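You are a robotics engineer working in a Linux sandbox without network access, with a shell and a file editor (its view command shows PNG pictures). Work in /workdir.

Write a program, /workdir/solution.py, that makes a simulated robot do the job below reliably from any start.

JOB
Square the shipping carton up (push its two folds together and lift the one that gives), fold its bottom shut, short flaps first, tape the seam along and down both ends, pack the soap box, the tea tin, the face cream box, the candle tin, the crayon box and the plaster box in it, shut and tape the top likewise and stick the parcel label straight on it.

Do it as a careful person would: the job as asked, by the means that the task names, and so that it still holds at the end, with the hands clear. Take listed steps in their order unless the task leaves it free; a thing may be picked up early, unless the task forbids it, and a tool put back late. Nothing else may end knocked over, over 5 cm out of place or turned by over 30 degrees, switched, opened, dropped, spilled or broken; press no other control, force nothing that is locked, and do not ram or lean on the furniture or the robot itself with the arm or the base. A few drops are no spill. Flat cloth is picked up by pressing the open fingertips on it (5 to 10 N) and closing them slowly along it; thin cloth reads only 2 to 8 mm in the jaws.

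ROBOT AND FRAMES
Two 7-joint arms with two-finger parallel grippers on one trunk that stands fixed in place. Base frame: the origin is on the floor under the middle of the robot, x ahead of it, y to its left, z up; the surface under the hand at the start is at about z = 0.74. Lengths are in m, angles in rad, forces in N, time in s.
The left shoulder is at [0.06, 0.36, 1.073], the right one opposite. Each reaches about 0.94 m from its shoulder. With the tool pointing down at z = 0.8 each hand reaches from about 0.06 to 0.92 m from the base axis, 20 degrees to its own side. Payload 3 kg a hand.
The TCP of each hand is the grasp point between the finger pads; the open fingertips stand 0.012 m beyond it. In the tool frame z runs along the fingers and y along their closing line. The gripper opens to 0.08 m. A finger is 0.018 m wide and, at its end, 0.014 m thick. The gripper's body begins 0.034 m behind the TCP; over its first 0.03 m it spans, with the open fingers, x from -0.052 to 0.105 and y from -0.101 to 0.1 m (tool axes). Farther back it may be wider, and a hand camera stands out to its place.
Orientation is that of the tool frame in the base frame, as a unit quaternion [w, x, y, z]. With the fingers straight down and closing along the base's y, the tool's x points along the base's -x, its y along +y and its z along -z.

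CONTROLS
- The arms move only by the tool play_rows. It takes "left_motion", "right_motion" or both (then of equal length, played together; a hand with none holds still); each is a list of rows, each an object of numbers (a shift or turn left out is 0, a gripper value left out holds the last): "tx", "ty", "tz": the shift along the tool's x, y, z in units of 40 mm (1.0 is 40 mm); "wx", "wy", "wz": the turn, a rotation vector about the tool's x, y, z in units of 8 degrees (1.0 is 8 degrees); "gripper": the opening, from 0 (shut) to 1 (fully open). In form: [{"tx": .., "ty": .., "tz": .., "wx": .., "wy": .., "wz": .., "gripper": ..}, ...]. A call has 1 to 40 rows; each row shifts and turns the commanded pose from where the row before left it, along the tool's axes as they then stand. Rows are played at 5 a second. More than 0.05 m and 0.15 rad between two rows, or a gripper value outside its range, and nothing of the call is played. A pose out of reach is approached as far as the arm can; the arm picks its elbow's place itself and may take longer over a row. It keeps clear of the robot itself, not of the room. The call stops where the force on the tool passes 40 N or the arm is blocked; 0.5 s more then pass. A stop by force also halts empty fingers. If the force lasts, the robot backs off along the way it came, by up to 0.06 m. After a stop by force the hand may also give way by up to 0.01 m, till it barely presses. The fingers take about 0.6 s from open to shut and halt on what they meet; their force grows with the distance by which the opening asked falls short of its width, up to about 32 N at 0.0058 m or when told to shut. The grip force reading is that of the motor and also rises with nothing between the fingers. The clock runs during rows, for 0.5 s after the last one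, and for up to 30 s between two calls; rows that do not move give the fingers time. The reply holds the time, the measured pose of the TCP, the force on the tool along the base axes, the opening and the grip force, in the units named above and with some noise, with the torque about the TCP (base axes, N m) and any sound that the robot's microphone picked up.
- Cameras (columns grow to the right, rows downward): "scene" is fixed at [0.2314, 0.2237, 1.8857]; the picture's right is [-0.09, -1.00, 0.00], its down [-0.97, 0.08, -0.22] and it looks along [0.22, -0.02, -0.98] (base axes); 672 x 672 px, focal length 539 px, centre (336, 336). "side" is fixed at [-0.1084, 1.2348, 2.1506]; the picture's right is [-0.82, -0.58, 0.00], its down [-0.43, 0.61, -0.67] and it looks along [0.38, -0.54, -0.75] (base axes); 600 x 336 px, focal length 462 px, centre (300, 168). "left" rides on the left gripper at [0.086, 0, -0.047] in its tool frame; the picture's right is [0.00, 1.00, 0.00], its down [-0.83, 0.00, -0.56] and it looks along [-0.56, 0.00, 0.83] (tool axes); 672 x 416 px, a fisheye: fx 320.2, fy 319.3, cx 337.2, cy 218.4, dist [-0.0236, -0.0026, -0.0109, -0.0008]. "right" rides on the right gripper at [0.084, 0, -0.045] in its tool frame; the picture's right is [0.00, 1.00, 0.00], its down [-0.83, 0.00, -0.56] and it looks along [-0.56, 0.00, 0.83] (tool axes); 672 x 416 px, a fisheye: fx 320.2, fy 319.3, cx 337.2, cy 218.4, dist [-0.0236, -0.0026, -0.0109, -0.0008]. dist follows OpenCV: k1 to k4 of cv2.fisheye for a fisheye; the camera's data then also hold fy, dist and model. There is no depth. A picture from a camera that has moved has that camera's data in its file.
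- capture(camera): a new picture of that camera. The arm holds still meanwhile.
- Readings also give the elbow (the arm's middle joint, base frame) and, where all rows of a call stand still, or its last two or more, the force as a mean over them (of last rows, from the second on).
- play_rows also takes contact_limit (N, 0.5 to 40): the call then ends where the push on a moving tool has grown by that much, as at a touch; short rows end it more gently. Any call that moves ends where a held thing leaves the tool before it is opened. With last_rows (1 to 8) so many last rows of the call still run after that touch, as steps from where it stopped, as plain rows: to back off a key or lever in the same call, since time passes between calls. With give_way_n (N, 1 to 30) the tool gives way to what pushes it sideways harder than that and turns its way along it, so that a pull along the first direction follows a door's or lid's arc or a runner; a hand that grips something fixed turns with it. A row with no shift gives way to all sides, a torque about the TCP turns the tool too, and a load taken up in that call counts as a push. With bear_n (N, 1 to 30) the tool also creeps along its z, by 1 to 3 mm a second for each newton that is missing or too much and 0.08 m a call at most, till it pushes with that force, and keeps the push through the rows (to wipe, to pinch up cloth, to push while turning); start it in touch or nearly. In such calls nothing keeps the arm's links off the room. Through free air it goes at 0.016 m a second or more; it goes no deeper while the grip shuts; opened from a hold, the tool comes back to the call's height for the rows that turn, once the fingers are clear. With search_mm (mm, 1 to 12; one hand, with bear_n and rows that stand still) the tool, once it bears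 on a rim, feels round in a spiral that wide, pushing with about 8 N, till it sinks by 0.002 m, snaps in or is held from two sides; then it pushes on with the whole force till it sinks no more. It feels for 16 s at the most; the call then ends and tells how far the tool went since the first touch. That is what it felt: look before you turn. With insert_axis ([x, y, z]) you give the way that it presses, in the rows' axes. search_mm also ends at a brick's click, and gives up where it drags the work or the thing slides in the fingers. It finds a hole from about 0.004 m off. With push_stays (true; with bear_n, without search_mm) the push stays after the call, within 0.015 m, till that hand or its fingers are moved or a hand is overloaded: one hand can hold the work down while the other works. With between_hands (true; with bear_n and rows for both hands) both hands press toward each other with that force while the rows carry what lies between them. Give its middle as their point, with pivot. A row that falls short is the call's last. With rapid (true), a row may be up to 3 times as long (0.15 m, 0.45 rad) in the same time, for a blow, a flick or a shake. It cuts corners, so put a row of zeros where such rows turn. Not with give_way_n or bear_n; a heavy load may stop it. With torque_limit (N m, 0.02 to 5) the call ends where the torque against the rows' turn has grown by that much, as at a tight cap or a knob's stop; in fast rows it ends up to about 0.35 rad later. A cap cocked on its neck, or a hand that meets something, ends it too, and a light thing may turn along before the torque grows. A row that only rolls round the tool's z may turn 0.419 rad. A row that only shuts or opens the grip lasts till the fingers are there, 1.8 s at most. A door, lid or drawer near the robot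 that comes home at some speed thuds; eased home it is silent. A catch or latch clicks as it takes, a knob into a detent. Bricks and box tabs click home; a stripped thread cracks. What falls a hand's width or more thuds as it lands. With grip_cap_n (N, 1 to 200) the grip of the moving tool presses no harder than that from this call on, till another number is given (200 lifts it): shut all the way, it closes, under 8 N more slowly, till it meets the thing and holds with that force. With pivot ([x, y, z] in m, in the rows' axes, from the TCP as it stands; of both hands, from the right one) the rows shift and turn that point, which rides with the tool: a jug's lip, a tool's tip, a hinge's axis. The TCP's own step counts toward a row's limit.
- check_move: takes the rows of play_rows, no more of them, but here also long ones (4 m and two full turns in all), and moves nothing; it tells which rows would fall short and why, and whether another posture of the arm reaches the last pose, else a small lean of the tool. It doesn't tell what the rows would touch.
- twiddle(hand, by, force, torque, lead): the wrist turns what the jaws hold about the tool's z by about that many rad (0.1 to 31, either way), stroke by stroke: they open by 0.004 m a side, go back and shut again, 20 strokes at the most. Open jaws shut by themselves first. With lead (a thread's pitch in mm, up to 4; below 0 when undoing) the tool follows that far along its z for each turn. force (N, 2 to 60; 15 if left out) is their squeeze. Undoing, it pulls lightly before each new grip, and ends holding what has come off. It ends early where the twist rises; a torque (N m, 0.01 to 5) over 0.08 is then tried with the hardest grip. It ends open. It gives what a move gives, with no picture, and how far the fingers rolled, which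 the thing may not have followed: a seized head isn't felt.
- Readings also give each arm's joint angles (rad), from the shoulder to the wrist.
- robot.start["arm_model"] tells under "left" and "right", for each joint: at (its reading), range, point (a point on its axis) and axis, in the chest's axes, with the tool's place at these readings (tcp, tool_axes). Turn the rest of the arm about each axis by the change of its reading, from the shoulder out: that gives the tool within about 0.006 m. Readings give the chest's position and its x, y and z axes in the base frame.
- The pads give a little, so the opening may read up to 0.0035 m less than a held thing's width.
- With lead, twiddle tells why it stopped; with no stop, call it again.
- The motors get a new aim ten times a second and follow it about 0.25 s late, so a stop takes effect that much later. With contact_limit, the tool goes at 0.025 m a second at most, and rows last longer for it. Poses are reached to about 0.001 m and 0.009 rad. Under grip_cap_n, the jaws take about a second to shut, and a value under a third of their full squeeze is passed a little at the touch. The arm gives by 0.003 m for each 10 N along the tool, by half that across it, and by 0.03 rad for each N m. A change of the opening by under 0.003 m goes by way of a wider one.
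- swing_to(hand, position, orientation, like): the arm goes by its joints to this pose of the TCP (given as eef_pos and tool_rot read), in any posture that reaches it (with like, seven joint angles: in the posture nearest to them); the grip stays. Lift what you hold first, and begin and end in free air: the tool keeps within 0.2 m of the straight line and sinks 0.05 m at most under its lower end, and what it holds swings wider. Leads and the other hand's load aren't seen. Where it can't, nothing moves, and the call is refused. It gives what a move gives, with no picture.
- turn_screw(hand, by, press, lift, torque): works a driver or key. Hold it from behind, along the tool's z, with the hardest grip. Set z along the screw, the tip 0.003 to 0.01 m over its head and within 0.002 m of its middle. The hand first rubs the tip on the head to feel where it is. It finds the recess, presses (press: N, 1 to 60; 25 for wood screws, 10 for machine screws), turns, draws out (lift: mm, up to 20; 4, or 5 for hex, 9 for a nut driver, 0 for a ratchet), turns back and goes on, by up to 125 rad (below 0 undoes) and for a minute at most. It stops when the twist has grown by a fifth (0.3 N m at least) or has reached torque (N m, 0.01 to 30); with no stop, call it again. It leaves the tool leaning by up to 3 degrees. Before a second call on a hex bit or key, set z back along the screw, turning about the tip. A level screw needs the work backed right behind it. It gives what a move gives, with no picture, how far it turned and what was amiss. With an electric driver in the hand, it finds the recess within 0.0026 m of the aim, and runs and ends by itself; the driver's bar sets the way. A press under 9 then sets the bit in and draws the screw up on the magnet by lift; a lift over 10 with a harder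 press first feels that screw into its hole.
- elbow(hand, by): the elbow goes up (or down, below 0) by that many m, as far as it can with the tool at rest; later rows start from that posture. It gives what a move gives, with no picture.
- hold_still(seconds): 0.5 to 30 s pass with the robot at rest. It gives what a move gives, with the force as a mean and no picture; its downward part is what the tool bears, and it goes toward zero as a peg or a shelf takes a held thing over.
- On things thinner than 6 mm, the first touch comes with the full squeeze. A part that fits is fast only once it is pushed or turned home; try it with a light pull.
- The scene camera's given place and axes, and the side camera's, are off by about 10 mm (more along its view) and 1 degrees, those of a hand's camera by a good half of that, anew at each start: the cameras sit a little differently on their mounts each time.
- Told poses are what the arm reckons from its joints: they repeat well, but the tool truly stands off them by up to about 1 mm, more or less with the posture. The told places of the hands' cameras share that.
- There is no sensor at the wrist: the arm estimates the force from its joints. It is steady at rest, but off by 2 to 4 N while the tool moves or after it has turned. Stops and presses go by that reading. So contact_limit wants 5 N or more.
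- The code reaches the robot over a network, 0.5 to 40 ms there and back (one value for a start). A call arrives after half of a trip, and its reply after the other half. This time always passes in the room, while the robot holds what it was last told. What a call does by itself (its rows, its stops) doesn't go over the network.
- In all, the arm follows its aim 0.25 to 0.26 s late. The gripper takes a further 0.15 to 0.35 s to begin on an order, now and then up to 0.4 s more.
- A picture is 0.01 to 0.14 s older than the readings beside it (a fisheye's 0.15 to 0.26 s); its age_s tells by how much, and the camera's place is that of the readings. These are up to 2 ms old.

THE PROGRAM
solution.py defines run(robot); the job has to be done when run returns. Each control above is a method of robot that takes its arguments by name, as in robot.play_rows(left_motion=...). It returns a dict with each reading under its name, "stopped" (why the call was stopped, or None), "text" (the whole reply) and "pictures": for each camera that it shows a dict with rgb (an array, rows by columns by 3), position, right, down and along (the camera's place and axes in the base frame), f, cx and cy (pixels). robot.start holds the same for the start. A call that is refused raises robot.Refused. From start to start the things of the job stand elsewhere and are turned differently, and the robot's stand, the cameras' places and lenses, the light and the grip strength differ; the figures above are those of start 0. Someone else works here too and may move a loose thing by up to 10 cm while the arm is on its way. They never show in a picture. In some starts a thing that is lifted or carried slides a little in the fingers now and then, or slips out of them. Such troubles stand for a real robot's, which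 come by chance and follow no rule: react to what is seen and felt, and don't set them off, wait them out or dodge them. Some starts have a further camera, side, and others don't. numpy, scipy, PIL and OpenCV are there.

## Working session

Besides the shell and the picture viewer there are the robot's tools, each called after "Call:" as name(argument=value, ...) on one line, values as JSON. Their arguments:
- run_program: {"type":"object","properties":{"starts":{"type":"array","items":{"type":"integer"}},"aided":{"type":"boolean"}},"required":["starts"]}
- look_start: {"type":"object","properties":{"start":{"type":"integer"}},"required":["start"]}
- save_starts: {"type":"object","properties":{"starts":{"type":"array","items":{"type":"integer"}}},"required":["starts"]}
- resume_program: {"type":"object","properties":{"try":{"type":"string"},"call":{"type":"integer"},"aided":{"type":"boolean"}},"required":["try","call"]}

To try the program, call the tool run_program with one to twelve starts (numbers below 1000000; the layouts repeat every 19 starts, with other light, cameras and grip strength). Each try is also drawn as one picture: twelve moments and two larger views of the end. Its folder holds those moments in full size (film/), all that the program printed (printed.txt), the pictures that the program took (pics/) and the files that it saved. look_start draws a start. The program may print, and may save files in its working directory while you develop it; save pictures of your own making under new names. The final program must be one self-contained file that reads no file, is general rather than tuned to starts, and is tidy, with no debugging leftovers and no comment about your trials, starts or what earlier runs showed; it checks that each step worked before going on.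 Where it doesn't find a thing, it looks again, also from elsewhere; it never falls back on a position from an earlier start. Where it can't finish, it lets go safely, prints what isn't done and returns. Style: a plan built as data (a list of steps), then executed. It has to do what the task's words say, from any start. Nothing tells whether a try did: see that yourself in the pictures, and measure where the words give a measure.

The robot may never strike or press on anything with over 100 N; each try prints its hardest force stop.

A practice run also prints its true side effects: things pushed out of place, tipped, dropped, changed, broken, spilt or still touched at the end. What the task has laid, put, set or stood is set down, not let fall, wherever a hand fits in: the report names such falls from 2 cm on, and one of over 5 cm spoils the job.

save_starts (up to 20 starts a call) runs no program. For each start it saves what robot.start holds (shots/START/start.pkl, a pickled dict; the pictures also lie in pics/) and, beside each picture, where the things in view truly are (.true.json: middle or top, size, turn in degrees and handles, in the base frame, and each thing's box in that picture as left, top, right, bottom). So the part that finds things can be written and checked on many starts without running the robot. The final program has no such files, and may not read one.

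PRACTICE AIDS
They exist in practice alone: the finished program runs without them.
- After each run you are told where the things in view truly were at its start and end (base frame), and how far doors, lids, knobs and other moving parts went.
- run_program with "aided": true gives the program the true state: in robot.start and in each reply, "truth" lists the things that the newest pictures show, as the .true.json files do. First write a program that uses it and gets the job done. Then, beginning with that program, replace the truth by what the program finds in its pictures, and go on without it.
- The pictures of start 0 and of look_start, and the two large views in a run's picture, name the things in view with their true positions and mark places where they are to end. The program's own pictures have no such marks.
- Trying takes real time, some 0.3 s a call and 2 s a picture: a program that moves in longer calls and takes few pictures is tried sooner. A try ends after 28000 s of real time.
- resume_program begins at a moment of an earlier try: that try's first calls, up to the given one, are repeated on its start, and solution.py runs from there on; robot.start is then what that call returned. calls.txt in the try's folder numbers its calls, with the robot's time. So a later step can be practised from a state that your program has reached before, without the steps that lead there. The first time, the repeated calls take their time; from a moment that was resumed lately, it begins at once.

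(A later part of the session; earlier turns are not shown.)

```bash
cd /workdir; cat src/c_view.py src/d_find.py src/e_room.py src/f_eyes.py | head -c 29000
```

```text
# ---------------------------------------------------------------------------- sight

# Colours as log(red / green) and log(blue / green), less the same for the table's wood.
COLOURS = {"wood": (0, 0), "grey": (-0.23, 0.37), "yellow": (-0.05, -0.62), "green": (-0.9, -0.03),
           "pink": (0.15, 0.48), "purple": (0.1, 0.95), "orange": (0.3, -0.5), "blue": (-0.7, 0.75)}


class View:
    """One picture of a hand's fisheye camera."""

    def __init__(self, picture, hand, robot_balls):
        self.hand, self.lens = hand, picture
        self.told = self.frame = pose(picture["position"]) @ axes(vec(*picture["along"]), vec(*picture["right"]))
        self.centre, self.focal = vec(picture["cx"], picture["cy"]), vec(picture["f"], picture["fy"])
        self.light = np.log(picture["rgb"].astype("f4") + 8)
        rows, columns = self.light.shape[:2]
        pixels = np.stack(np.meshgrid(np.arange(2, columns, 4), np.arange(2, rows, 4)), -1)
        rays, clear = self.rays(pixels), norm(pixels - self.centre, axis=-1) < 330
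        for ball in robot_balls:
            way = ball[:3] - self.eye
            if norm(way) > ball[3] + 0.02:
                clear &= rays @ way < math.sqrt(way @ way - ball[3] ** 2)
        clear[[0, -1]] = False
        self.clear = cv2.resize(clear.astype("f4"), (columns, rows), interpolation=cv2.INTER_NEAREST)
        smooth = cv2.GaussianBlur(self.light, (0, 0), 0.9)
        self.slopes = [cv2.Sobel(smooth, -1, 1 - k, k) / 8 for k in (0, 1)]
        self.masks = {}

    @property
    def eye(self):
        return self.frame[:3, 3]

    def correct(self, mount, wood):
        """Allows for how the camera sits on its mount, and sorts the pixels by colour."""
        self.frame = self.told @ mount
        light = cv2.GaussianBlur(self.light, (0, 0), 0.8) - wood
        tint, shade = light[..., ::2] - light[..., 1:2], light.mean(-1)
        nearest = np.argmin([((tint - colour) ** 2).sum(-1) for colour in COLOURS.values()], axis=0)
        masks = {name: nearest == k for k, name in enumerate(COLOURS)}
        sample = (self.clear > 0) & (masks["wood"] | (masks["wood"].mean() < 0.03))
        shade -= np.median(shade[sample])
        masks["white"], masks["dark"] = masks["grey"] & (shade > 0.15), masks["grey"] & (shade <= 0.15)
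        self.masks = {name: mask.astype("f4") for name, mask in masks.items()}
        return self

    def bent(self, angle):
        return 1 + sum(k * angle ** (2 * n + 2) for n, k in enumerate(self.lens["dist"]))

    def pixels(self, points):
        local = (points - self.eye) @ self.frame[:3, :3]
        aside = norm(local[..., :2], axis=-1, keepdims=True) + 1e-12
        angle = np.minimum(np.arctan2(aside, local[..., 2:]), 1.4)
        return self.centre + self.focal * local[..., :2] / aside * angle * self.bent(angle)

    def rays(self, pixels):
        aside = (pixels - self.centre) / self.focal + 1e-9
        angle = seen = norm(aside, axis=-1, keepdims=True)
        for _ in range(6):
            angle = np.minimum(seen / self.bent(angle), 1.4)
        return np.concatenate([aside / seen * np.sin(angle), np.cos(angle)], -1) @ self.frame[:3, :3].T

    def sees(self, points, solids=()):
        seen = sample(self.clear, self.pixels(points)) > 0.9
        for solid in solids:
            seen &= ~solid.hides(self.eye, points)
        return seen

    def edge(self, pixels, normals):
        """From 0 to 1, how clearly an edge with the row's normal runs through each pixel."""
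        right, down = (sample(slope, pixels) for slope in self.slopes)
        a, b = normals.T[:, :, None, None]
        step = np.maximum(norm(a * right + b * down, axis=-1) - 2 * norm(b * right - a * down, axis=-1), 0)
        return step / (step + 0.04)

    def across(self, pieces):
        """Where the pieces of an edge lie in the picture, and their normals there."""
        ends = self.pixels(pieces)
        return ends.mean(1), unit(ends[:, 1] - ends[:, 0])[:, ::-1] * (-1, 1)

    def along(self, pieces):
        """How clearly an edge runs along each piece, within a pixel."""
        if not len(pieces):
            return []
        pixels, normals = self.across(pieces)
        return self.edge(pixels[:, None] + normals[:, None] * [[-1], [0], [1]], normals).max(1)


def sample(image, pixels):
    grid = np.float32(pixels if pixels.ndim == 3 else pixels[None])
    return cv2.remap(image, grid, None, cv2.INTER_LINEAR).reshape(pixels.shape[:-1] + image.shape[2:])


def oblong(x0, y0, x1, y1, z=0.0):
    return np.array([(x0, y0, z), (x1, y0, z), (x1, y1, z), (x0, y1, z)], float)


def disc(centre, radius):
    return centre + radius * np.array([(cos(a), sin(a), 0) for a in range(0, 360, 10)])


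def line(a, b, step=0.005):
    """A straight edge, cut into short pieces."""
    points = np.linspace(a, b, math.ceil(norm(np.subtract(a, b)) / step - 1e-6) + 1)
    return np.stack([points[:-1], points[1:]], 1)


def outline(corners, step=0.005):
    return np.concatenate([line(a, b, step) for a, b in zip(corners, np.roll(corners, -1, 0))])


def fit(views, model, values, spans, rounds=(1, 0.35, 0.12, 0.04)):
    """Lays a model's edges on the pictures' edges; returns the values and how well they lie.

    model(*values) gives the pieces of its edges and the solids that may hide them.
    """
    values, spans = vec(*values), vec(*spans)
    ticks = np.linspace(-1, 1, {1: 41, 2: 21, 3: 13, 4: 7}[len(values)])
    grid, middle, quality = np.array(list(itertools.product(ticks, repeat=len(values)))), 60, 0.0
    for share in rounds:
        pieces, solids = model(*values)
        nudged = [model(*(values + nudge))[0].mean(1) for nudge in np.diag(spans * share / 100)]
        score, count = np.zeros(len(grid)), 0
        for view in views:
            seen = view.sees(pieces.mean(1), solids)
            if not seen.any():
                continue
            pixels, normals = view.pixels(pieces[seen].mean(1)), view.across(pieces[seen])[1]
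            rates = np.array([100 * ((view.pixels(n[seen]) - pixels) * normals).sum(1) for n in nudged])
            reach = np.abs(rates).sum(0) + 1e-6
            offsets = reach[:, None, None] * np.linspace(-1, 1, 2 * middle + 1)[:, None]
            edges = view.edge(pixels[:, None] + normals[:, None] * offsets, normals)
            edges = maximum_filter1d(edges, 2 * (middle // len(ticks) // 2) + 1, axis=1)
            index = np.rint(middle * (1 + grid @ rates / reach)).astype(int)
            score += edges[np.arange(len(edges)), index].sum(1)
            count += len(edges)
        if count:
            values, quality = values + grid[score.argmax()] * spans * share, score.max() / count
    return values, quality


def quality_of(fitted):
    return fitted[1]


def fit_frame(views, frame, pieces, solids=(), reach=0.012, angle=5):
    """fit for a rigid thing that may have slid and turned on the table."""
    def model(x, y, yaw):
        placed = level(x, y, frame[2, 3], yaw)
        return apply(placed, pieces), [Box(placed @ s.frame, -s.half, s.half) for s in solids]

    (x, y, yaw), quality = fit(views, model, (*frame[:2, 3], yaw_of(frame)), (reach, reach, angle))
    return level(x, y, frame[2, 3], yaw), quality


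class TopView:
    """The pictures laid onto a level plane."""

    def __init__(self, views, z, low=(0.1, -0.75), high=(1.1, 0.85), cell=0.004):
        self.views, self.z, self.cell = views, z, cell
        self.xs, self.ys = (np.arange(a, b, cell) for a, b in zip(low, high))
        self.points = np.stack(np.broadcast_arrays(self.xs, self.ys[:, None], z), -1)
        self.pixels = [view.pixels(self.points) for view in views]
        self.weights = [(sample(view.clear, pixels) > 0.9) / norm(self.points - view.eye, axis=-1) ** 6
                        for view, pixels in zip(views, self.pixels)]

    def blend(self, layers):
        return np.float32(sum(w * layer for w, layer in zip(self.weights, layers)) / (sum(self.weights) + 1e-9))

    def colour(self, name):
        return self.blend(sample(view.masks[name], pixels) for view, pixels in zip(self.views, self.pixels))

    def strokes(self):
        """The edges, as the cosine and sine of twice their normals' angle."""
        layers = []
        for view, pixels in zip(self.views, self.pixels):
            shade = cv2.GaussianBlur(sample(view.light.mean(-1), pixels), (0, 0), 0.7)
            slope = (cv2.Sobel(shade, -1, 1, 0) + 1j * cv2.Sobel(shade, -1, 0, 1)) / 8
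            layers.append(slope ** 2 / (np.abs(slope) ** 2 + 0.02 ** 2))
        parts = [self.blend(part(layer) for layer in layers) for part in (np.real, np.imag)]
        return [part - cv2.GaussianBlur(part, (0, 0), 5) for part in parts]

    def search(self, layers, kernels, yaws):
        """The frame at which kernels(yaw) agree best with the layers, and how well."""
        best = (None, -np.inf)
        for yaw in yaws:
            score = sum(cv2.filter2D(layer, -1, kernel, borderType=cv2.BORDER_CONSTANT)
                        for layer, kernel in zip(layers, kernels(yaw)))
            row, column = np.unravel_index(score.argmax(), score.shape)
            if score[row, column] > best[1]:
                best = level(self.xs[column], self.ys[row], self.z, yaw), score[row, column]
        return best

    def find_patches(self, patches, yaws):
        """Searches for a pattern of (colour, weight, polygon); it scores each colour's share."""
        size = int(max(norm(shape[:, :2], axis=1).max() for _, _, shape in patches) / self.cell) + 2
        names = sorted({name for name, _, _ in patches})

        def kernels(yaw):
            drawn = {name: np.zeros((2 * size + 1,) * 2, "f4") for name in names}
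            for name, weight, shape in patches:
                corners = np.int32(16 * (apply(turn(Z, yaw), shape)[:, :2] / self.cell + size))
                patch = cv2.fillPoly(np.zeros_like(drawn[name]), [corners], 1, shift=4)
                drawn[name] += weight * patch / patch.sum()
            return drawn.values()

        return self.search([self.colour(name) for name in names], kernels, yaws)

    def find_edges(self, pieces, yaws):
        size = int(norm(pieces[..., :2], axis=-1).max() / self.cell) + 3

        def kernels(yaw):
            turned = apply(turn(Z, yaw), pieces)
            columns, rows = np.rint(turned.mean(1)[:, :2] / self.cell + size).astype(int).T
            along = unit(turned[:, 1] - turned[:, 0])
            drawn = np.zeros((2 * size + 1,) * 2, "c8")
            drawn[rows, columns] = -(along[:, 0] + 1j * along[:, 1]) ** 2 / len(pieces)
            return [cv2.GaussianBlur(part.copy(), (0, 0), 0.6) for part in (drawn.real, drawn.imag)]

        return self.search(self.strokes(), kernels, yaws)


def wood_colour(views):
    light = np.concatenate([view.light[view.clear > 0][::7] for view in views])
    warmth = light[:, 0] - light[:, 2]
    return np.median(light[warmth > np.percentile(warmth, 85) - 0.2], axis=0)


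def camera_mounts(views):
    """How each hand's camera sits off its told place: rays to the same spot have to meet."""
    top, spots = TopView(views, TABLE + 0.04, (0.2, -0.65), (1.05, 0.8), 0.0012), []
    for view, pixels in zip(views, top.pixels):
        shade = cv2.normalize(np.exp(view.light.mean(-1) / 2), None, 0, 255, cv2.NORM_MINMAX)
        clear = sample(cv2.erode(view.clear, np.ones((13, 13))), pixels)
        keys, looks = cv2.SIFT_create(1500, contrastThreshold=0.02).detectAndCompute(
            np.uint8(sample(shade, pixels)), np.uint8(clear))
        points = sample(np.float32(top.points), np.array([key.pt for key in keys]) - 0.25)
        spots.append((unit(points - view.eye) @ view.frame[:3, :3], looks))
    pairs = np.unique([(i, j, *spots[i][0][best.queryIdx], *spots[j][0][best.trainIdx])
                       for i, j in itertools.combinations(range(len(views)), 2)
                       for best, second in cv2.BFMatcher().knnMatch(spots[i][1], spots[j][1], k=2)
                       if best.distance < 0.72 * second.distance], axis=0)

    def mounts(values):
        return {hand: pose(v[:3], Rotation.from_rotvec(v[3:]).as_matrix())
                for hand, v in zip(HANDS, values.reshape(2, 6))}

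    def meeting(values, pairs):
        """By how many pixels each pair of rays miss each other, and at what height."""
        mount = mounts(values)
        frames = np.array([view.told @ mount[view.hand] for view in views])
        one, two = frames[pairs[:, :2].astype(int).T]
        a = np.einsum("nij,nj->ni", one[:, :3, :3], pairs[:, 2:5])
        b = np.einsum("nij,nj->ni", two[:, :3, :3], pairs[:, 5:])
        base, normal = two[:, :3, 3] - one[:, :3, 3], np.cross(a, b)
        far_a, far_b = ((np.cross(base, ray) * normal).sum(1) / (normal ** 2).sum(1) for ray in (b, a))
        miss = views[0].focal[0] * (base * unit(normal)).sum(1) / np.hypot(far_a, far_b)
        return miss, one[:, 2, 3] + far_a * a[:, 2]

    values, usual = np.zeros(12), np.tile([0.006] * 3 + [0.008] * 3, 2)
    miss, height = meeting(values, pairs)
    pairs = pairs[(np.abs(miss) < 20) & (height > TABLE - 0.06) & (height < TABLE + 0.3)]
    if len(pairs) < 60:
        raise Trouble("the pictures show too little to set the hands' cameras by")
    for leeway in (4, 1, 0.4):
        values = least_squares(lambda v: np.r_[meeting(v, pairs)[0], 0.4 * v / usual], values,
                               loss="cauchy", f_scale=leeway, x_scale=usual).x
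    return mounts(values)


def around(frame, reach):
    return {"low": frame[:2, 3] - reach, "high": frame[:2, 3] + reach}


def table_area(table):
    return {"low": apply(table, (-0.03, -TABLE_WIDTH, 0))[:2], "high": apply(table, (TABLE_DEPTH, 0.02, 0))[:2]}


def find_table(top):
    """The frame at the table's near left corner."""
    wood = top.colour("wood")

    def rise(profile):
        return np.convolve(profile, [1] * 8 + [-1] * 8, "same")

    ahead = rise(wood[np.abs(top.ys) < 0.4].mean(0))[top.xs < 0.6]
    aside = rise(wood[:, np.abs(top.xs - 0.6) < 0.15].mean(1))
    sides = np.interp(top.ys - TABLE_WIDTH, top.ys, aside) - aside
    return shift(top.xs[ahead.argmax()], top.ys[np.where(top.ys > 0.35, sides, 0).argmax()], TABLE)


def find_tray(views, items):
    middle = pose(np.mean([place[:3, 3] for place in items], axis=0))
    inner, outer = oblong(-0.16, -0.095, 0.16, 0.095), oblong(-0.18, -0.115, 0.18, 0.115)
    frame, _ = TopView(views, TRAY_FLOOR, **around(middle, 0.22)).find_patches(
        [("wood", -3, inner), ("wood", 2, outer), ("grey", 0.5, inner), *((item.colour, 4, inner) for item in ITEMS)],
        range(0, 180, 4))
    return frame


def find_leaflet(top):
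    """The middle of the leaflet's foot, with x pointing under it."""
    frame, score = top.find_patches([("grey", 1, oblong(0, -0.21, 0.02, 0.21)),
                                     ("white", 0.5, oblong(0, -0.21, 0.15, 0.21)),
                                     ("wood", 1, oblong(-0.02, -0.21, 0, 0.21))], range(-30, 31, 2))
    return frame if score > 1.5 else None


GUN_EDGES = np.concatenate([outline(disc(ROLL, ROLL_RADIUS)), outline(disc(ROLL, CORE_RADIUS)),
                            *(line((-0.06, y, z), (0.055, y, z), 0.003)
                              for y in (-0.011, 0.011) for z in (-0.017, 0.017)),
                            line((-0.06, -0.011, 0.017), (-0.06, 0.011, 0.017), 0.002)])
GUN_SOLIDS = [Box(pose(), (-0.06, -0.011, -0.017), (0.06, 0.011, 0.017)),
              Box(pose(ROLL), (-0.04, -0.04, -0.048), (0.04, 0.04, 0))]


def find_gun(views, **area):
    top = TopView(views, GUN_HEIGHT + 0.02, **area)
    frame, score = top.find_patches([("blue", 1, disc(ROLL, CORE_RADIUS)), ("orange", 2, disc(ROLL, ROLL_RADIUS)),
                                     ("orange", -1, disc(ROLL, CORE_RADIUS)),
                                     ("blue", 1, oblong(-0.06, -0.011, 0.06, 0.011))], range(0, 360, 4))
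    if score < 1.6:
        return None
    frame[2, 3] = GUN_HEIGHT
    return fit_frame(views, frame, GUN_EDGES, GUN_SOLIDS)[0]


def find_label(views, z=FEEDER_TOP, **area):
    """The label's middle, with x along it and pointing away from the robot."""
    a, b = LABEL_LENGTH / 2, LABEL_WIDTH / 2
    paper = oblong(-a, -b, a, b)
    frame, score = TopView(views, z, **area).find_patches(
        [("white", 2, paper), ("white", -1.7, oblong(-a - 0.014, -b - 0.014, a + 0.014, b + 0.014))],
        range(-90, 90, 6))
    return fit_frame(views, frame, outline(paper, 0.003), reach=0.008)[0] if score > 0.45 else None


def flat_edges():
    """The flat carton from above, in the frame of the long wall that lies on the table."""
    left, joint, right = -LENGTH / 2, WIDTH - LENGTH / 2, WIDTH + LENGTH / 2
    pieces = []
    for flaps, a, b, z in ((SHORT, left, joint, 0.007), (LONG, joint, right, FLAT_TOP)):
        crease = HEIGHT / 2 + flaps.height
        edge = crease + flaps.length
        pieces += [line((a, y, z), (b, y, FLAT_TOP)) for y in (-edge, -crease, crease, edge)]
        pieces += [line((a, -edge, z), (a, edge, z)), line((b, -edge, FLAT_TOP), (b, edge, FLAT_TOP))]
    return np.concatenate(pieces)


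def find_flat(views, **area):
    frame = TopView(views, TABLE + 0.011, cell=0.003, **area).find_edges(flat_edges(), range(0, 360, 2))[0]
    frame[2, 3] = TABLE
    frame, quality = fit_frame(views, frame, flat_edges(), reach=0.008, angle=2.5)
    return frame if quality > 0.2 else None


def flap_edges(panel, step, crease, end):
    """A flap's two sides and, if asked for, its crease and its free end."""
    frame, half, length = panel
    faces = [oblong(-half, 0, half, length, z) for z in ((-CARD / 2, CARD / 2) if step < 0.02 else (0,))]
    return np.concatenate([apply(frame @ turn(X, 90), line(corners[k - 1], corners[k], step))
                           for corners in faces for k, shows in enumerate((True, crease, True, end)) if shows])


def carton_edges(carton, step):
    """The flaps' outlines and the walls' corners; a crease shows only once it is bent."""
    panels = list(carton.panels())
    flaps = zip(panels[1::3] + panels[2::3], [*carton.upper, *carton.lower], [carton.taped] * 4 + [False] * 4)
    return np.concatenate([flap_edges(panel, step, abs(angle) > 15, not taped) for panel, angle, taped in flaps]
                          + [apply(frame, line((x, 0, 0), (x, 0, length), step))
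                             for frame, half, length in panels[::3] for x in (-half, half)])


def fit_carton(views, carton, spans, step, rounds):
    def moved(x, y, yaw, skew=carton.skew):
        frame = pose(carton.frame[:3, 3] + (x, y, 0), turn(Z, yaw)[:3, :3] @ carton.frame[:3, :3])
        return carton._replace(frame=frame, skew=skew)

    def model(*values):
        return carton_edges(moved(*values), step), moved(*values).boxes()

    values, quality = fit(views, model, (0, 0, 0, carton.skew)[:len(spans)], spans, rounds)
    return moved(*values), quality


def fit_flaps(views, carton):
    """The angle of each upper flap at which most of its outline shows."""
    upper = list(carton.upper)

    def support(k, angle):
        trial = carton._replace(upper=upper[:k] + [angle] + upper[k + 1:])
        pieces = flap_edges(list(trial.panels())[3 * k + 1], 0.008, False, angle < 88 or not carton.taped)
        edges = np.concatenate([view.along(pieces[view.sees(pieces.mean(1), trial.boxes())]) for view in views])
        return (edges.sum() + 4) / (len(edges) + 20) - min(abs(angle - carton.upper[k]) / 200, 0.17)

    for k in (2, 3, 0, 1):
        if k < 2 and min(upper[2:]) > 70:
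            return carton._replace(upper=(90,) * 4)
        upper[k] = max(range(-90, 91, 2), key=lambda angle: support(k, angle))
    return carton._replace(upper=upper, taped=False)


def search_carton(views, guess):
    """The carton within 0.12 m of the guess, and how well it fits."""
    offsets = itertools.product(sweep(-0.1, 0.1, 0.05), repeat=2)
    rough = [fit_carton(views, guess._replace(frame=shift(*by) @ guess.frame), (0.03, 0.03, 12), 0.025, (1,))
             for by in offsets]
    carton, _ = max((fit_carton(views, start, (0.012, 0.012, 4, 8), 0.012, (1, 0.4))
                     for start, _ in sorted(rough, key=quality_of)[-3:]), key=quality_of)
    if carton.frame[2, 2] > 0.5:
        carton = fit_flaps(views, carton)
    return fit_carton(views, carton, (0.004, 0.004, 1.5, 2), 0.008, (1, 0.35, 0.12))


def find_carton(views, *guesses):
    return max((None, 0.33), *(search_carton(views, guess) for guess in guesses), key=quality_of)[0]


def tape_contrast(views, carton, x, z, outward):
    """How much warmer in colour a spot of the carton's middle line is, on both sides of it, than the card."""
    points = apply(carton.frame, [(x, y, z) for y in (-0.006, 0.006, -0.065, -0.055, 0.055, 0.065)])
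    warmths = [sample(cv2.blur(view.light, (3, 3)), view.pixels(points)) @ (2, -1, -1) for view in views
               if view.sees(points).all() and unit(view.eye - points[0]) @ carton.frame[:3, :3] @ outward > 0.1]
    return max((min(warmth[:2]) - np.median(warmth[2:]) for warmth in warmths), default=np.nan)


def untaped(views, carton):
    """The names of the parts of the upper seam that are seen to be bare."""
    end = LENGTH / 2 + CARD
    parts = {"seam": [(x, CARD / 2, Z) for x in sweep(-0.11, 0.11, 0.02)],
             "near end": [(-end, z, -X) for z in sweep(-0.01, -0.026, 0.004)],
             "far end": [(end, z, X) for z in sweep(-0.01, -0.026, 0.004)]}
    return [name for name, spots in parts.items()
            if sum(tape_contrast(views, carton, *spot) < 0.15 for spot in spots) > 1]


def item_edges(item):
    a, b, height = vec(*item.size) * (0.5, 0.5, 1)
    foot = disc(vec(0, 0, 0), a) if item.round else oblong(-a, -b, a, b)
    uprights = [line(corner, corner + height * Z) for corner in foot if not item.round]
    return np.concatenate([outline(foot), outline(foot + height * Z), *uprights])


def fit_item(item, views, place, reach=0.01):
    corner = vec(*item.size[:2], 0) * (0.4 if item.round else 0.5)
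    return fit_frame(views, place, item_edges(item), [Box(pose(), -corner, corner + item.size[2] * Z)], reach, 10)


def find_item(item, views, **area):
    """The middle of the item's foot: the patch of its colour that its edges fit best."""
    length, width, height = item.size
    top = TopView(views, TRAY_FLOOR + height / 2, cell=0.002, **area)
    mask = cv2.morphologyEx(np.uint8(top.colour(item.colour) > 0.5), cv2.MORPH_CLOSE, np.ones((3, 3)))
    fits = [(None, 0.4)]
    for contour in cv2.findContours(mask, cv2.RETR_EXTERNAL, cv2.CHAIN_APPROX_SIMPLE)[0]:
        hull = cv2.moments(cv2.convexHull(contour))
        if 0.45 < hull["m00"] * top.cell ** 2 / (length * width) < 3.5:
            x, y = area["low"] + vec(hull["m10"], hull["m01"]) / hull["m00"] * top.cell
            for yaw in [0] if item.round else range(0, 90 if length == width else 180, 18):
                fits.append(fit_item(item, views, level(x, y, TRAY_FLOOR, yaw)))
    return max(fits, key=quality_of)[0]


def share_inside(item, views, carton):
    """How much of the item's colour shows inside the carton, as a share of the item's top."""
    top = TopView(views, FLOOR + item.size[2], cell=0.002, **around(carton.frame, 0.16))
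    inside = (np.abs(apply(inv(carton.frame), top.points)[..., :2]) < (LENGTH / 2, WIDTH / 2)).all(-1)
    return top.colour(item.colour)[inside].sum() * top.cell ** 2 / (item.size[0] * item.size[1])


def furniture(table):
    """The table, the robot's stand, the rack at the table's right end and the shelf over its far side."""
    return {"table": [Box(table, (0, 0.6, -0.1), (0.8, -TABLE_WIDTH, 0))],
            "stand": [Box(pose(), (-0.2, -0.05, 0.7), (-0.11, 0.05, 2)), Box(pose(), (-0.3, -0.5, 0), (0.17, 0.5, TABLE))],
            "rack": [Box(table, (-1, -TABLE_WIDTH, -0.7), (0.8, -2, 1.3))],
            "shelf": [Box(table, (0.58, 1, 0.56), (1, -2, 0.9))]}


def tray_boxes(tray):
    return [Box(shift(z=TABLE - tray[2, 3]) @ tray, (-0.162, -0.097, 0), (0.162, 0.097, 0.016))]


def item_boxes(places):
    return [(Drum if item.round else Box)(place, vec(*item.size) * (-0.5, -0.5, 0), vec(*item.size) * (0.5, 0.5, 1))
            for item, place in places.items()]


def leaflet_boxes(leaflet):
    return [Box(leaflet @ turn(Y, 20), (0, -0.215, 0), (0.18, 0.215, 0.283))]


def gun_boxes(gun):
    return [Box(gun, (-0.06, -0.012, -0.029), (0.08, 0.012, 0.018)),
            Drum(gun, (0.076, -0.028, -0.029), (0.184, 0.08, 0.029)),
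            Box(gun, (0.17, -0.046, -0.029), (0.248, 0, 0.029))]


def feeder_boxes(label):
    return [Box(label, (-0.034, -0.06, TABLE - FEEDER_TOP), (0.085, 0.06, 0)),
            Box(label, (-LABEL_LENGTH / 2, -LABEL_WIDTH / 2, -0.003), (0, LABEL_WIDTH / 2, 0.001))]


class Eyes:
    """Takes pictures with the hands' cameras."""

    def __init__(self, rig):
        self.rig, self.mounts, self.wood = rig, None, None

    def take(self, hands=HANDS):
        self.rig.wait()
        balls = np.concatenate([self.rig.body(hand)[0] for hand in HANDS])
        return [View(self.rig.robot.capture(camera=hand)["pictures"][hand], hand, balls) for hand in hands]

    def corrected(self, views):
        return [view.correct(self.mounts[view.hand], self.wood) for view in views]

    def calibrate(self, views):
        self.mounts, self.wood = camera_mounts(views), wood_colour(views)
        return self.corrected(views)

    def snap(self, *hands):
        return self.corrected(self.take(hands or HANDS))
```

```bash
cd /workdir; sed -n 160,200p src/b_arm.py; cat dev/res dev/lg dev/sum; cat dev/wrap.py dev/aid.py dev/exe.py; ls; ls runs 2>/dev/null | tail -20
```

```text
                for lean in (1, -1):
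                    q1 = np.arctan2(lean * z3[:, 1], lean * z3[:, 0])
                    z2 = np.column_stack([-np.sin(q1), np.cos(q1), 0 * q1])
                    q3 = np.arctan2((np.cross(z2, z4) * z3).sum(1), (z2 * z4).sum(1))
                    found.append(np.column_stack([m * q1, lean * np.arccos(z3[:, 2]), m * q3,
                                                  at_wrist + at_shoulder, m * q5, q6, q7]))
            found = np.concatenate(found)
            return found[(self.margin(found) > 0) & (np.abs(found[:, 2]) < 1.6)]


# How a hand gets somewhere: rows, swings to postures, more rows; the joints foreseen on the way
# and at each pose of the path that follows.
Way = namedtuple("Way", "strain before swings after trail work path", defaults=[None] * 6)


class Rig:
    """Moves the hands through poses given in the base frame."""

    def __init__(self, robot):
        self.robot, self.reply = robot, robot.start
        self.arms = {h: Arm(h, robot.start["arm_model"][h], robot.start["chest position"]) for h in HANDS}
        self.aim = {hand: self.tool(hand) for hand in HANDS}
        self.load = {hand: NO_BALLS for hand in HANDS}
        self.room = furniture(shift(0.2, 0.66, TABLE))  # at its tightest, till it has been seen
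        self.heard = []

    def tool(self, hand):
        w, x, y, z = self.reply[hand + "_tool_rot"]
        return pose(self.reply[hand + "_eef_pos"], Rotation.from_quat([x, y, z, w]).as_matrix())

    def joints(self, hand):
        return np.array([self.reply[hand + "_joint angles"]])

    def force(self, hand):
        return vec(*self.reply[hand + "_force"])

    def opening(self, hand):
        return self.reply[hand + "_opening"]

    def boxes(self, but=()):
        return [box for name, boxes in self.room.items() if name not in but for box in boxes]
#!/bin/bash
# res "run:first:last run:first:last ..." [extra parts] -> solution.py for resume_program
cd /workdir; spec=$1; shift
python3 - <<P
import pickle, zlib, base64, glob
all = []
for s in "$spec".split():
    d, k, last = s.split(':'); d = d.replace('_', '_start') if 'start' not in d else d
    e = pickle.load(open(f'runs/{d}/states.pkl', 'rb'))[int(k)]; all.append((*e, int(last))); print(d, 'call', e[1])
open('/tmp/resume.py', 'w').write(f"RESUME = {base64.b64encode(zlib.compress(pickle.dumps(all)))!r}\n")
P
./build dev/wrap.py dev/aid.py dev/exe.py /tmp/resume.py "$@"
#!/bin/bash
# lg run_glob first last : compact log of steps
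for d in /workdir/runs/$1*; do echo "--- $(basename $d)"; awk -v a=${2:-0} -v b=${3:-99} '/^== /{k=$2} k>=a&&k<=b' $d/log.txt | grep -v '^ *[~^]*$' | grep -v "${4:-hold t=}" | sed -e 's/\([^0-9]\)0\.\([0-9]\)/\1.\2/g; s/ bw=[0-9]*//; s/ rw=[0-9]*//; s/, /,/g; s/ (the readings.*//; s/  */ /g' | cut -c1-200; done
#!/bin/bash
# sum run_glob : notable lines
for d in /workdir/runs/$1*; do echo "--- $(basename $d)"; awk '/^== /{k=$2} /STOP|^TAPE|NOT SEEN|False|^LABEL|thud/{print k": "$0; next} /^CARTON/{s=$0; sub(/.*moved \[ */,"",s); if (s+0>14) print k": "$0; next} /^HANDLE/{h=h" "$2} /^INSIDE/{i=i" "$2} /^FINGERS/{f=f" "$2$3} /^WAY/{if ($3>.25) print k": "$1,$2,$3,$5} END{print "H"h" I"i" F"f}' $d/log.txt | sed -e 's/\([^0-9]\)0\.\([0-9]\)/\1.\2/g; s/ (the readings.*//; s/  */ /g; s/: the force on the tool passed its limit//' | cut -c1-190; done


# ============================================================ dev only
import builtins, pickle, time, traceback, base64, zlib
np.set_printoptions(suppress=True, linewidth=200, precision=4)
def print(*a, **k):
    with open('log.txt', 'a') as f: builtins.print(*a, file=f, **k)
def xyyaw(f): return f"({f[0,3]:.3f},{f[1,3]:.3f},{yaw_of(f):.0f})"
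class Spy:
    """logs every call"""
    def __init__(self, robot, n=0):
        self._r, self.start, self.Refused = robot, robot.start, robot.Refused
        self.truth = {e['name']: e for e in robot.start.get('truth') or []}; self.last = robot.start; self.n = n; self.shots = 0; self.was = {}
    def state(self, r):
        T = {n.replace('shipping carton', 'C'): e for n, e in self.truth.items()}; new = {}
        for n, e in sorted(T.items()):
            if 'now' in e and n not in ('C back wall', 'C right wall'): new[''.join(w[0] for w in n.split()[1:])] = (vec(e['now']), 1.5)
        if 'C' in T: new['C'] = (vec(*vec(*T['C']['centre']) * 1000, T['C']['yaw'], T['C']['tilt']), 1.5)
        for n, e in T.items():
            if n[0] != 'C' and 'centre' in e:
                p = vec(*e.get('handles', [e['centre']])[0]); held = False
                for h in HANDS:
                    w, x, y, z = r[h + '_tool_rot']; R = Rotation.from_quat([x, y, z, w]).inv(); d = R.apply(p - r[h + '_eef_pos'])
                    if norm(d) < .075 and r[h + '_gripper_force'] > 12: new[n[:6] + '@' + h[0]] = (np.r_[d * 1000, R.apply(vec(*e['centre']) - r[h + '_eef_pos'])[1:] * 1000 if 'gun' in n else []], 2.5); held = True
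                if not held: new[n[:6]] = (vec(*p * 1000, e['yaw'], e['tilt']), 2.5)
        out = []
        for k, (v, tol) in new.items():
            if k not in self.was and '@' not in k and k != 'C': self.was[k] = v
            elif k not in self.was or np.abs(self.was[k] - v).max() > tol: self.was[k] = v; out.append(k.replace(' ', '') + '=' + ','.join(f'{x:.0f}' for x in v))
        return ' '.join(out)
    def __getattr__(self, name):
        def call(**kw):
            r = getattr(self._r, name)(**kw); self.n += 1
            if r.get('truth'): self.truth = {e['name']: e for e in r['truth']}
            if name == 'capture': self.shots += 1; return r
            self.last = r
            hs = [h for h in HANDS if h + '_motion' in kw or kw.get('hand') == h] or HANDS
            rows = max([len(v) for k, v in kw.items() if k.endswith('_motion')] or [0])
            f = lambda v, n: ','.join(f'{x:.{n}f}' for x in v)
            print(f"  #{self.n} {name[:4]}{rows or ''} t={r['t']:.1f}", *[f"{h[0].upper()}({f(r[h + '_eef_pos'], 3)}) F({f(r[h + '_force'], 0)}) o{r[h + '_opening'] * 1000:.1f}{' M%.1f' % r[h + '_torque'][1] if .02 < r[h + '_opening'] < .029 else ''}" for h in hs], '|', self.state(r),
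                  *[l for l in r['text'].split('\n') if l.startswith('heard')], ('STOP ' + r['stopped'][:110]) if r['stopped'] else '')
            return r
        return call
def room_from(table, tray, leaflet, gun, label):
    return {"table": [Box(table, (0, 0.6, -0.1), (0.8, -TABLE_WIDTH, 0))], **furniture(table), "tray": tray_boxes(tray), "leaflet": leaflet_boxes(leaflet), "gun": gun_boxes(gun), "feeder": feeder_boxes(label)}

# ---- truth in place of sight
SPY = None; JOB = None; SHOTS = []; USE = globals().get('USE', ())
def body_points(wall, ang):
    """name -> (centre, pivot) in the frame with the bottom's rim up"""
    c = Carton(pose(), 90 - wall, [ang.get(n + ' bottom flap', 0) for n in ('left', 'right', 'front', 'back')], [ang.get(n + ' top flap', 0) for n in ('left', 'right', 'front', 'back')])
    names = [f'{s} {p}' for s in ('left', 'right', 'front', 'back') for p in ('wall', 'bottom flap', 'top flap')]
    return c, {n: (apply(f, (0, 0, l / 2)), f[:3, 3]) for n, (f, h, l) in zip(names, c.panels())}
ANG = {}
def true_carton(truth, guess=None, raw=False):
    T = {(n[16:] or 'front wall'): e for n, e in truth.items() if n.startswith('shipping carton') and 'inside' not in n}
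    for n, e in T.items():
        if 'now' in e: ANG['wall' if 'wall' in n else n] = 180 - e['now'] if n == 'back wall' else e['now']
    c, P = body_points(ANG.get('wall', 90), ANG); a, b = [], []
    for n, e in T.items():
        a.append(P[n][0]); b.append(e['centre'])
        if 'flap' in n: a.append(P[n][1]); b.append(e['pivot'])
    a, b = np.array(a), np.array(b); R, rms = Rotation.align_vectors(b - b.mean(0), a - a.mean(0))
    c = c._replace(frame=pose(b.mean(0) - R.apply(a.mean(0)), R.as_matrix()))
    if c.frame[2, 2] < -.7 and not raw:
        c = Carton(c.frame @ shift(z=-HEIGHT) @ turn(Y, 180), -c.skew, [c.lower[k] for k in (1, 0, 2, 3)], [c.upper[k] for k in (1, 0, 2, 3)])
    return c
def true_flat(T):
    c = T.get('shipping carton inside')
    if 'shipping carton' in T: C = vec(*T['shipping carton']['centre'][:2]); yaw = T['shipping carton']['yaw']
    elif c: yaw = c['yaw']; C = vec(*c['top'][:2]) + vec(-sin(yaw), cos(yaw)) * 0.0445
    else:
        k = true_carton(T); yaw = yaw_of(k.frame); C = apply(list(k.panels())[6][0], (0, 0, HEIGHT / 2))[:2]
    if 'shipping carton back wall' in T:
        e = vec(*T['shipping carton back wall']['pivot'][:2]) - C; yaw = math.degrees(math.atan2(e[1], e[0]))
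    return level(*C, TABLE, yaw)
def true_gun(T):
    e = T['blue tape gun']; return level(*e['handles'][0][:2], GUN_HEIGHT, e['yaw'])
def true_label(T):
    e = T['parcel label']; return level(*e['centre'], wrap(e['yaw'] + 90, 180))
def true_items(T):
    return {i: level(*T[i.name]['centre'][:2], T[i.name]['foot_top_z'][0], T[i.name]['yaw']) for i in ITEMS if i.name in T}
def show_carton(c): return f"{xyyaw(c.frame if abs(c.frame[2, 0]) < .7 else c.frame @ turn(Z, -90))} sk {c.skew:.0f} {np.int32(np.round(c.upper))}"
def record(kind, views, *args):
    SHOTS.append(dict(kind=kind, step=STEP, views=[(v.hand, v.number, v.frame, v.balls) for v in views], wood=JOB.eyes.wood, args=[tuple(a) if isinstance(a, tuple) else a for a in args], truth=dict(SPY.truth), ang=dict(ANG)))
    pickle.dump(SHOTS, open('shots.pkl', 'wb'))
_view_init = View.__init__
def _init(self, picture, hand, balls):
    _view_init(self, picture, hand, balls); self.number, self.balls = SPY.shots if SPY else 0, balls
View.__init__ = _init
REAL = {n: globals().get(n) for n in ('find_carton', 'find_flat', 'find_gun', 'find_label', 'find_item', 'handle_share', 'untaped', 'share_inside', 'fit_item')}
def find_carton(views, guess, *more):
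    seen = REAL['find_carton'](views, guess, *more)
    try:
        c = true_carton(SPY.truth)
        if np.trace(c.frame[:3, :2].T @ guess.frame[:3, :2]) < 0: c = Carton(c.frame @ turn(Z, 180), c.skew, *[[a[k] for k in (1, 0, 3, 2)] for a in c[2:4]])
    except Exception: c = None
    record('carton', views, guess, c or seen or guess, *more)
    if seen is None: print('CARTON NOT SEEN; guess', show_carton(guess), 'truth', c and show_carton(c))
    else: print('CARTON', show_carton(seen), 'moved', (apart(seen.frame, guess.frame) * vec(1000, 1)).round(), *(['err', ((seen.frame - c.frame)[:2, 3] * 1000).round(), round(apart(seen.frame, c.frame)[1]), round(seen.skew - c.skew), round(np.abs(np.subtract(seen.upper, c.upper)).max())] if c else []))
    return seen
def compare(kind, true, views, *a, **k):
    try: f = true(SPY.truth)
    except Exception: f = None
    seen = REAL['find_' + kind](*a, views, **k); record(kind, views, k, *a)
    print(kind.upper(), *[i.name[:4] for i in a], seen is not None and xyyaw(seen), *([] if f is None else ['truth', xyyaw(f)] if seen is None else ['err', ((seen - f)[:2, 3] * 1000).round(), round(wrap(yaw_of(seen) - yaw_of(f), 90))])); return seen
def find_flat(views, **k): return compare('flat', true_flat, views, **k)
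def find_gun(views, **k): return compare('gun', true_gun, views, **k)
def find_label(views, z=FEEDER_TOP, **k): return compare('label', true_label, views, z=z, **k)
def find_item(item, views, **k): return compare('item', lambda T: true_items(T)[item], views, item, **k)
def untaped(views, c):
    r = REAL['untaped'](views, c); record('tape', views, c); e = LENGTH / 2 + CARD
    f = lambda L: ''.join(str(int(np.clip(10 * tape_contrast(views, c, *s), 0, 9))) for s in L)
    print('TAPE', r, f([(-e, z, -X) for z in sweep(-.08, -.005, .005)]), f([(x, CARD / 2, Z) for x in sweep(-.11, .11, .02)]), f([(e, z, X) for z in sweep(-.005, -.08, .005)])); return r
def share_inside(item, views, c):
    r = REAL['share_inside'](item, views, c); record('inside', views, item, c); print(f'INSIDE {r:.2f}'); return r
def fit_item(item, views, place, reach=0.01):
    r = REAL['fit_item'](item, views, place, reach)
    if reach > .01: record('fingers', views, item, place); print(f'FINGERS {apart(r[0], place)[0] * 1000:.0f} q{r[1]:.2f}')
    return r
_way = Rig.way
def _logged_way(self, hand, *a):
    w = _way(self, hand, *a)
    if w.strain > .08 or w.swings: print(f'WAY {hand} {w.strain:.2f} swings {len(w.swings)}', *([w.trail[0].round(1), w.trail[-1].round(1)] if w.swings else []))
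    return w
Rig.way = _logged_way

def state_of(job):
    d = {k: tuple(v) if isinstance(v, Carton) else v for k, v in vars(job).items() if k not in ('rig', 'eyes', 'put_down', 'otherwise', 'taken')}
    d['items'] = {i.name: p for i, p in job.items.items()}
    return dict(job=d, aim=job.rig.aim, load=job.rig.load, joints={h: job.rig.joints(h) for h in HANDS}, opening={h: job.rig.opening(h) for h in HANDS}, room={n: [(b.frame, b.half, isinstance(b, Drum)) for b in bs] for n, bs in job.rig.room.items()}, eyes={k: v for k, v in vars(job.eyes).items() if k in ('mounts', 'wood')}, ang=ANG)
def restore(job, s):
    vars(job).update(s['job']); job.items = {i: job.items[i.name] for i in ITEMS if i.name in job.items}; job.carton = job.carton and Carton(*job.carton); job.rig.aim, job.rig.load = s['aim'], s['load']
    job.rig.room = {n: [(Drum if d else Box)(f, -h, h) for f, h, d in bs] for n, bs in s['room'].items()}; vars(job.eyes).update(s['eyes']); ANG.update(s['ang'])
    if len(job.rig.load['right']): job.put_down['right'] = job.lower_gun if not job.rig.room['gun'] else lambda: 0
def run(robot):
    global SPY, JOB
    SPY = Spy(robot); JOB = job = Job(SPY); states = {}; first = 0
    if 'RESUME' in globals():
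        first, SPY.n, s, globals()['LAST'] = min(pickle.loads(zlib.decompress(base64.b64decode(RESUME))), key=lambda e: sum(norm(pickle.loads(e[2])['joints'][h] - job.rig.joints(h)) for h in HANDS)); restore(job, pickle.loads(s))
    def wrapped(k, step):
        def action(job, *a):
            global STEP; STEP = k
            states.setdefault(k, (k, SPY.n, pickle.dumps(state_of(job)))); pickle.dump(states, open('states.pkl', 'wb'))
            print(f'== {k} {step.title} (call {SPY.n}, cpu {time.process_time():.0f}, {time.strftime("%H:%M")})')
            try: step.action(job, *a)
            except (Trouble, robot.Refused) as e:
                where = '>'.join(f'{f.name}:{f.lineno}' for f in traceback.extract_tb(e.__traceback__)[1:3]); print('TROUBLE', where); builtins.print(f'trouble {k} #{SPY.n} {where} {str(e)[:70]}')
                SPY.capture(camera='scene'); raise
        return step._replace(action=action)
    try: left = execute(job, [wrapped(*ks) for ks in enumerate(PLAN)][:globals().get('LAST', 99) + 1], first)
    except Exception: print(traceback.format_exc()); builtins.print('CRASH', traceback.format_exc()[-300:]); return
    builtins.print('flaws', job.flaws, 'left', len(left))
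bak
build
dev
pics
runs
shots
solution.py
src
start0
051_start1
051_start2
051_start3
051_start4
051_start6
051_start7
051_start8
052_start2
052_start3
052_start4
052_start8
053_start2
053_start4
054_start2
055_start4
056_start11
056_start2
056_start5
056_start8
057_start5
```

```bash
cd /workdir; ls runs/057_start5; dev/lg 057 0 99 | head -60; dev/res "056_2:8:12 056_5:8:12 056_11:9:12 056_8:8:12"
```

```text
calls.txt
film
film.png
log.txt
printed.txt
solution.py
states.pkl
--- 057_start5
== 9 start the tape on the bottom's far end (call 131,cpu 1,06:45)
WAY right .23 swings 1 [ .1 .4 .3 2.3 -.2 .5 .6] [.1 .9 .5 1.1 1.3 1. 1.6]
 #132 play3 t=255.1 R(.545,-.141,.944) F(-1,-1,-5) o21.8 M.2 | C=522,169,876,178,90 bluet@r=40,-0,-15,17,-15 
 #133 swin t=259.0 R(.773,.088,1.237) F(2,3,-5) o21.8 M.1 | 
 #134 play3 t=260.3 R(.773,.088,1.137) F(3,4,-5) o21.8 M.1 | 
 #135 play8 t=262.6 R(.798,.087,1.019) F(1,2,-4) o21.8 M.1 | 
 #136 play3 t=263.8 R(.794,.086,1.024) F(11,3,-6) o23.3 M-1.6 | bluet@r=39,-4,-15,23,-14 heard: rip 
 roller [137. -12. -45.] lean -35 side -3 miss [.005 2.31 ]
 #137 play3 t=265.0 R(.792,.086,1.044) F(11,2,-5) o23.3 M-1.5 | 
 roller [136. -12. -27.] lean -34 side -3 miss [.005 2.601]
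 #138 play3 t=266.1 R(.789,.086,1.064) F(12,1,-5) o23.5 M-1.5 | 
 roller [137. -12. -9.] lean -33 side -3 miss [.005 2.364]
 #139 play3 t=267.3 R(.775,.086,1.080) F(10,2,-6) o23.7 M-1.3 | heard: rip 
 roller [137. -13. -4.] lean -28 side -2 miss [.005 2.482]
 #140 play3 t=268.5 R(.760,.088,1.099) F(7,1,-0) o23.5 M-.3 | heard: rip 
 roller [129. -13. 7.] lean -25 side -3 miss [.004 .697]
 #141 play3 t=270.4 R(.737,.089,1.110) F(3,2,-5) o21.8 M.1 | bluet@r=39,-0,-15,18,-15 
 roller [105. -15. 20.] lean -26 side -4 miss [0. .325]
 #142 play3 t=271.5 R(.717,.090,1.121) F(3,3,-4) o21.8 M.1 | 
 roller [101. -13. 22.] lean -20 side -3 miss [.001 .34 ]
 #143 play3 t=272.8 R(.695,.090,1.130) F(3,2,-4) o21.8 M.0 | 
 roller [100. -13. 20.] lean -13 side -3 miss [.001 .328]
 #144 play3 t=273.9 R(.673,.091,1.135) F(2,2,-4) o21.8 M.2 | 
 roller [ 99. -15. 17.] lean -7 side -4 miss [.001 .2 ]
 #145 play1 t=274.8 R(.668,.091,1.140) F(1,2,-6) o21.8 M.2 | 
 #146 play2 t=275.7 R(.669,.091,1.134) F(1,3,-6) o21.8 M.1 | 
 #147 play2 t=276.7 R(.668,.092,1.133) F(2,2,2) o21.8 M.3 | 
 #148 play1 t=277.4 R(.668,.091,1.133) F(3,2,5) o21.8 M.4 | 
 roller [103. -13. 13.] lean -4 side -3 miss [.004 .527]
 #149 play5 t=278.9 R(.650,.091,1.101) F(4,3,5) o21.8 M.9 | heard: snap 
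 roller [ 16. -15. 13.] lean -26 side -4 miss [.003 1.221]
056_start2 call 99
056_start5 call 117
056_start11 call 133
056_start8 call 101
2257 solution.py
```

Call:
resume_program(try="056_start5", call=117, aided=true)

```text
start 5: the program ran to its end; ended at 555 s after 169 calls; force stops 1, the hardest at 45 N; side effects: parcel back bottom is still touched; tape gun is still touched; picture: runs/058_start5/film.png
truly, at the start (base frame, m): shipping carton middle [0.583, 0.26, 0.742], turned -90.0 degrees; soap box middle [0.706, 0.693, 0.758], turned -45.0 degrees; shipping carton inside top [0.538, 0.26, 0.828], turned -90.0 degrees; tea tin middle [0.773, 0.619, 0.765], turned -28.0 degrees; face cream box middle [0.84, 0.545, 0.765], turned -52.0 degrees; candle tin middle [0.642, 0.635, 0.761], turned -83.0 degrees; crayon box middle [0.709, 0.561, 0.754], turned -50.0 degrees; plaster box middle [0.776, 0.487, 0.757], turned -44.0 degrees; parcel label middle [0.632, -0.28, 0.815], turned -90.0 degrees; shipping carton back bottom flap middle [0.489, 0.09, 0.752], turned to 0.0 degrees (shut 90.0, open 0.0); shipping carton back wall middle [0.583, 0.09, 0.752], turned to 178.0 degrees (shut 90.0, open 0.0); shipping carton back top flap middle [0.677, 0.09, 0.752], turned to 0.0 degrees (shut 90.0, open 0.0); shipping carton front bottom flap middle [0.489, 0.26, 0.742], turned to 0.0 degrees (shut 90.0, open 0.0); blue tape gun middle [0.598, -0.125, 0.769], turned 0.0 degrees; shipping carton left bottom flap middle [0.493, 0.295, 0.749], turned to 0.0 degrees (shut 90.0, open 0.0); shipping carton left wall middle [0.583, 0.295, 0.749], turned to 2.0 degrees (shut 90.0, open 0.0)
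truly, at the end (base frame, m): shipping carton middle [0.486, 0.172, 0.876], turned 176.0 degrees; soap box middle [0.706, 0.693, 0.758], turned -45.0 degrees; shipping carton inside top [0.481, 0.085, 0.921], turned 176.0 degrees; tea tin middle [0.773, 0.619, 0.765], turned -28.0 degrees; face cream box middle [0.84, 0.545, 0.765], turned -52.0 degrees; candle tin middle [0.642, 0.635, 0.761], turned -83.0 degrees; crayon box middle [0.709, 0.561, 0.754], turned -50.0 degrees; plaster box middle [0.776, 0.487, 0.757], turned -44.0 degrees; parcel label middle [0.632, -0.28, 0.815], turned -90.0 degrees; shipping carton right bottom flap middle [0.401, 0.09, 0.923], turned to 89.7 degrees (shut 90.0, open 0.0); shipping carton back bottom flap middle [0.475, 0.042, 0.928], turned to 88.2 degrees (shut 90.0, open 0.0); shipping carton front bottom flap middle [0.483, 0.129, 0.928], turned to 88.5 degrees (shut 90.0, open 0.0); shipping carton right wall middle [0.358, 0.093, 0.876], turned to 88.9 degrees (shut 90.0, open 0.0); blue tape gun middle [0.608, -0.146, 0.843], turned 0.0 degrees; shipping carton back wall middle [0.472, -0.001, 0.876], turned to 91.1 degrees (shut 90.0, open 0.0); shipping carton left bottom flap middle [0.558, 0.081, 0.923], turned to 89.7 degrees (shut 90.0, open 0.0)
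truly, parts that move: shipping carton back bottom flap turns from 90 (shut) to 0 (open) degrees: 0 at the start, -1.4 to 90.3 on the way, 88.2 at the end; shipping carton back wall turns from 90 (shut) to 0 (open) degrees: 178 at the start, 45 to 178 on the way, 91.1 at the end; shipping carton back top flap turns from 90 (shut) to 0 (open) degrees: 0 at the start, -0.9 to 2.6 on the way, 0.7 at the end; shipping carton front bottom flap turns from 90 (shut) to 0 (open) degrees: 0 at the start, -2.6 to 90.3 on the way, 88.5 at the end; shipping carton left bottom flap turns from 90 (shut) to 0 (open) degrees: 0 at the start, 0 to 126.9 on the way, 89.7 at the end; shipping carton left wall turns from 90 (shut) to 0 (open) degrees: 2 at the start, 2 to 135 on the way, 89 at the end; shipping carton left top flap turns from 90 (shut) to 0 (open) degrees: 0 at the start, 0 to 0 on the way, 0 at the end; shipping carton front top flap turns from 90 (shut) to 0 (open) degrees: 0 at the start, -0.3 to 3.4 on the way, 1.8 at the end
trouble 12 #183 check_tape:1883 no tape is seen on the near end
trouble 9 #217 start_tape:1822>set_gun:1806 the right arm finds no clear way
trouble 9 #240 start_tape:1822>set_gun:1806 the right arm finds no clear way
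trouble 9 #263 start_tape:1822>set_gun:1806 the right arm finds no clear way
trouble 9 #284 start_tape:1822>set_gun:1806 the right arm finds no clear way
flaws [] left 4
```

Call:
resume_program(try="056_start2", call=99, aided=true)

```text
start 2: the program ran to its end; ended at 464 s after 148 calls; force stops 0; side effects: parcel on the floor; picture: runs/059_start2/film.png
truly, at the start (base frame, m): shipping carton middle [0.635, 0.01, 0.742], turned -85.0 degrees; soap box middle [0.483, 0.234, 0.758], turned 100.0 degrees; shipping carton inside top [0.591, 0.006, 0.828], turned -85.0 degrees; tea tin middle [0.471, 0.333, 0.765], turned 117.0 degrees; face cream box middle [0.46, 0.432, 0.765], turned 93.0 degrees; candle tin middle [0.568, 0.244, 0.761], turned 62.0 degrees; crayon box middle [0.557, 0.343, 0.754], turned 95.0 degrees; plaster box middle [0.545, 0.442, 0.757], turned 101.0 degrees; parcel label middle [0.625, -0.524, 0.815], turned -88.0 degrees; shipping carton front bottom flap middle [0.542, 0.001, 0.742], turned to 0.0 degrees (shut 90.0, open 0.0); shipping carton left bottom flap middle [0.542, 0.037, 0.749], turned to 0.0 degrees (shut 90.0, open 0.0); shipping carton back bottom flap middle [0.558, -0.168, 0.752], turned to 0.0 degrees (shut 90.0, open 0.0); picking tray middle [0.514, 0.338, 0.747], turned 97.0 degrees; shipping carton left wall middle [0.632, 0.045, 0.749], turned to 2.0 degrees (shut 90.0, open 0.0); shipping carton back wall middle [0.651, -0.159, 0.752], turned to 178.0 degrees (shut 90.0, open 0.0); shipping carton left top flap middle [0.722, 0.054, 0.749], turned to 0.0 degrees (shut 90.0, open 0.0)
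truly, at the end (base frame, m): soap box middle [0.483, 0.234, 0.758], turned 100.0 degrees; tea tin middle [0.471, 0.333, 0.765], turned 117.0 degrees; face cream box middle [0.46, 0.432, 0.765], turned 93.0 degrees; candle tin middle [0.568, 0.244, 0.761], turned 62.0 degrees; crayon box middle [0.557, 0.343, 0.754], turned 95.0 degrees; plaster box middle [0.545, 0.442, 0.757], turned 101.0 degrees; parcel label middle [0.625, -0.524, 0.815], turned -88.0 degrees
truly, parts that move: shipping carton front bottom flap turns from 90 (shut) to 0 (open) degrees: 0 at the start, -1.6 to 90.3 on the way, 88 at the end; shipping carton left bottom flap turns from 90 (shut) to 0 (open) degrees: 0 at the start, -0.1 to 125.9 on the way, 89.6 at the end; shipping carton back bottom flap turns from 90 (shut) to 0 (open) degrees: 0 at the start, -1.5 to 90.3 on the way, 88.4 at the end; shipping carton left wall turns from 90 (shut) to 0 (open) degrees: 2 at the start, 2 to 135 on the way, 89.6 at the end; shipping carton back wall turns from 90 (shut) to 0 (open) degrees: 178 at the start, 45 to 178 on the way, 90.4 at the end; shipping carton left top flap turns from 90 (shut) to 0 (open) degrees: 0 at the start, 0 to 2.2 on the way, 1.2 at the end; shipping carton front top flap turns from 90 (shut) to 0 (open) degrees: 0 at the start, -1.1 to 4.2 on the way, -0.2 at the end; shipping carton back top flap turns from 90 (shut) to 0 (open) degrees: 0 at the start, -1.6 to 3.2 on the way, 1.2 at the end
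solution.py:2166: RuntimeWarning: Mean of empty slice.
  a, b = np.array(a), np.array(b); R, rms = Rotation.align_vectors(b - b.mean(0), a - a.mean(0))
  ret = ret.dtype.type(ret / rcount)
trouble 12 #160 check_tape:1872>see_flaps_again:1446 the carton is not to be seen
flaws [] left 7
```

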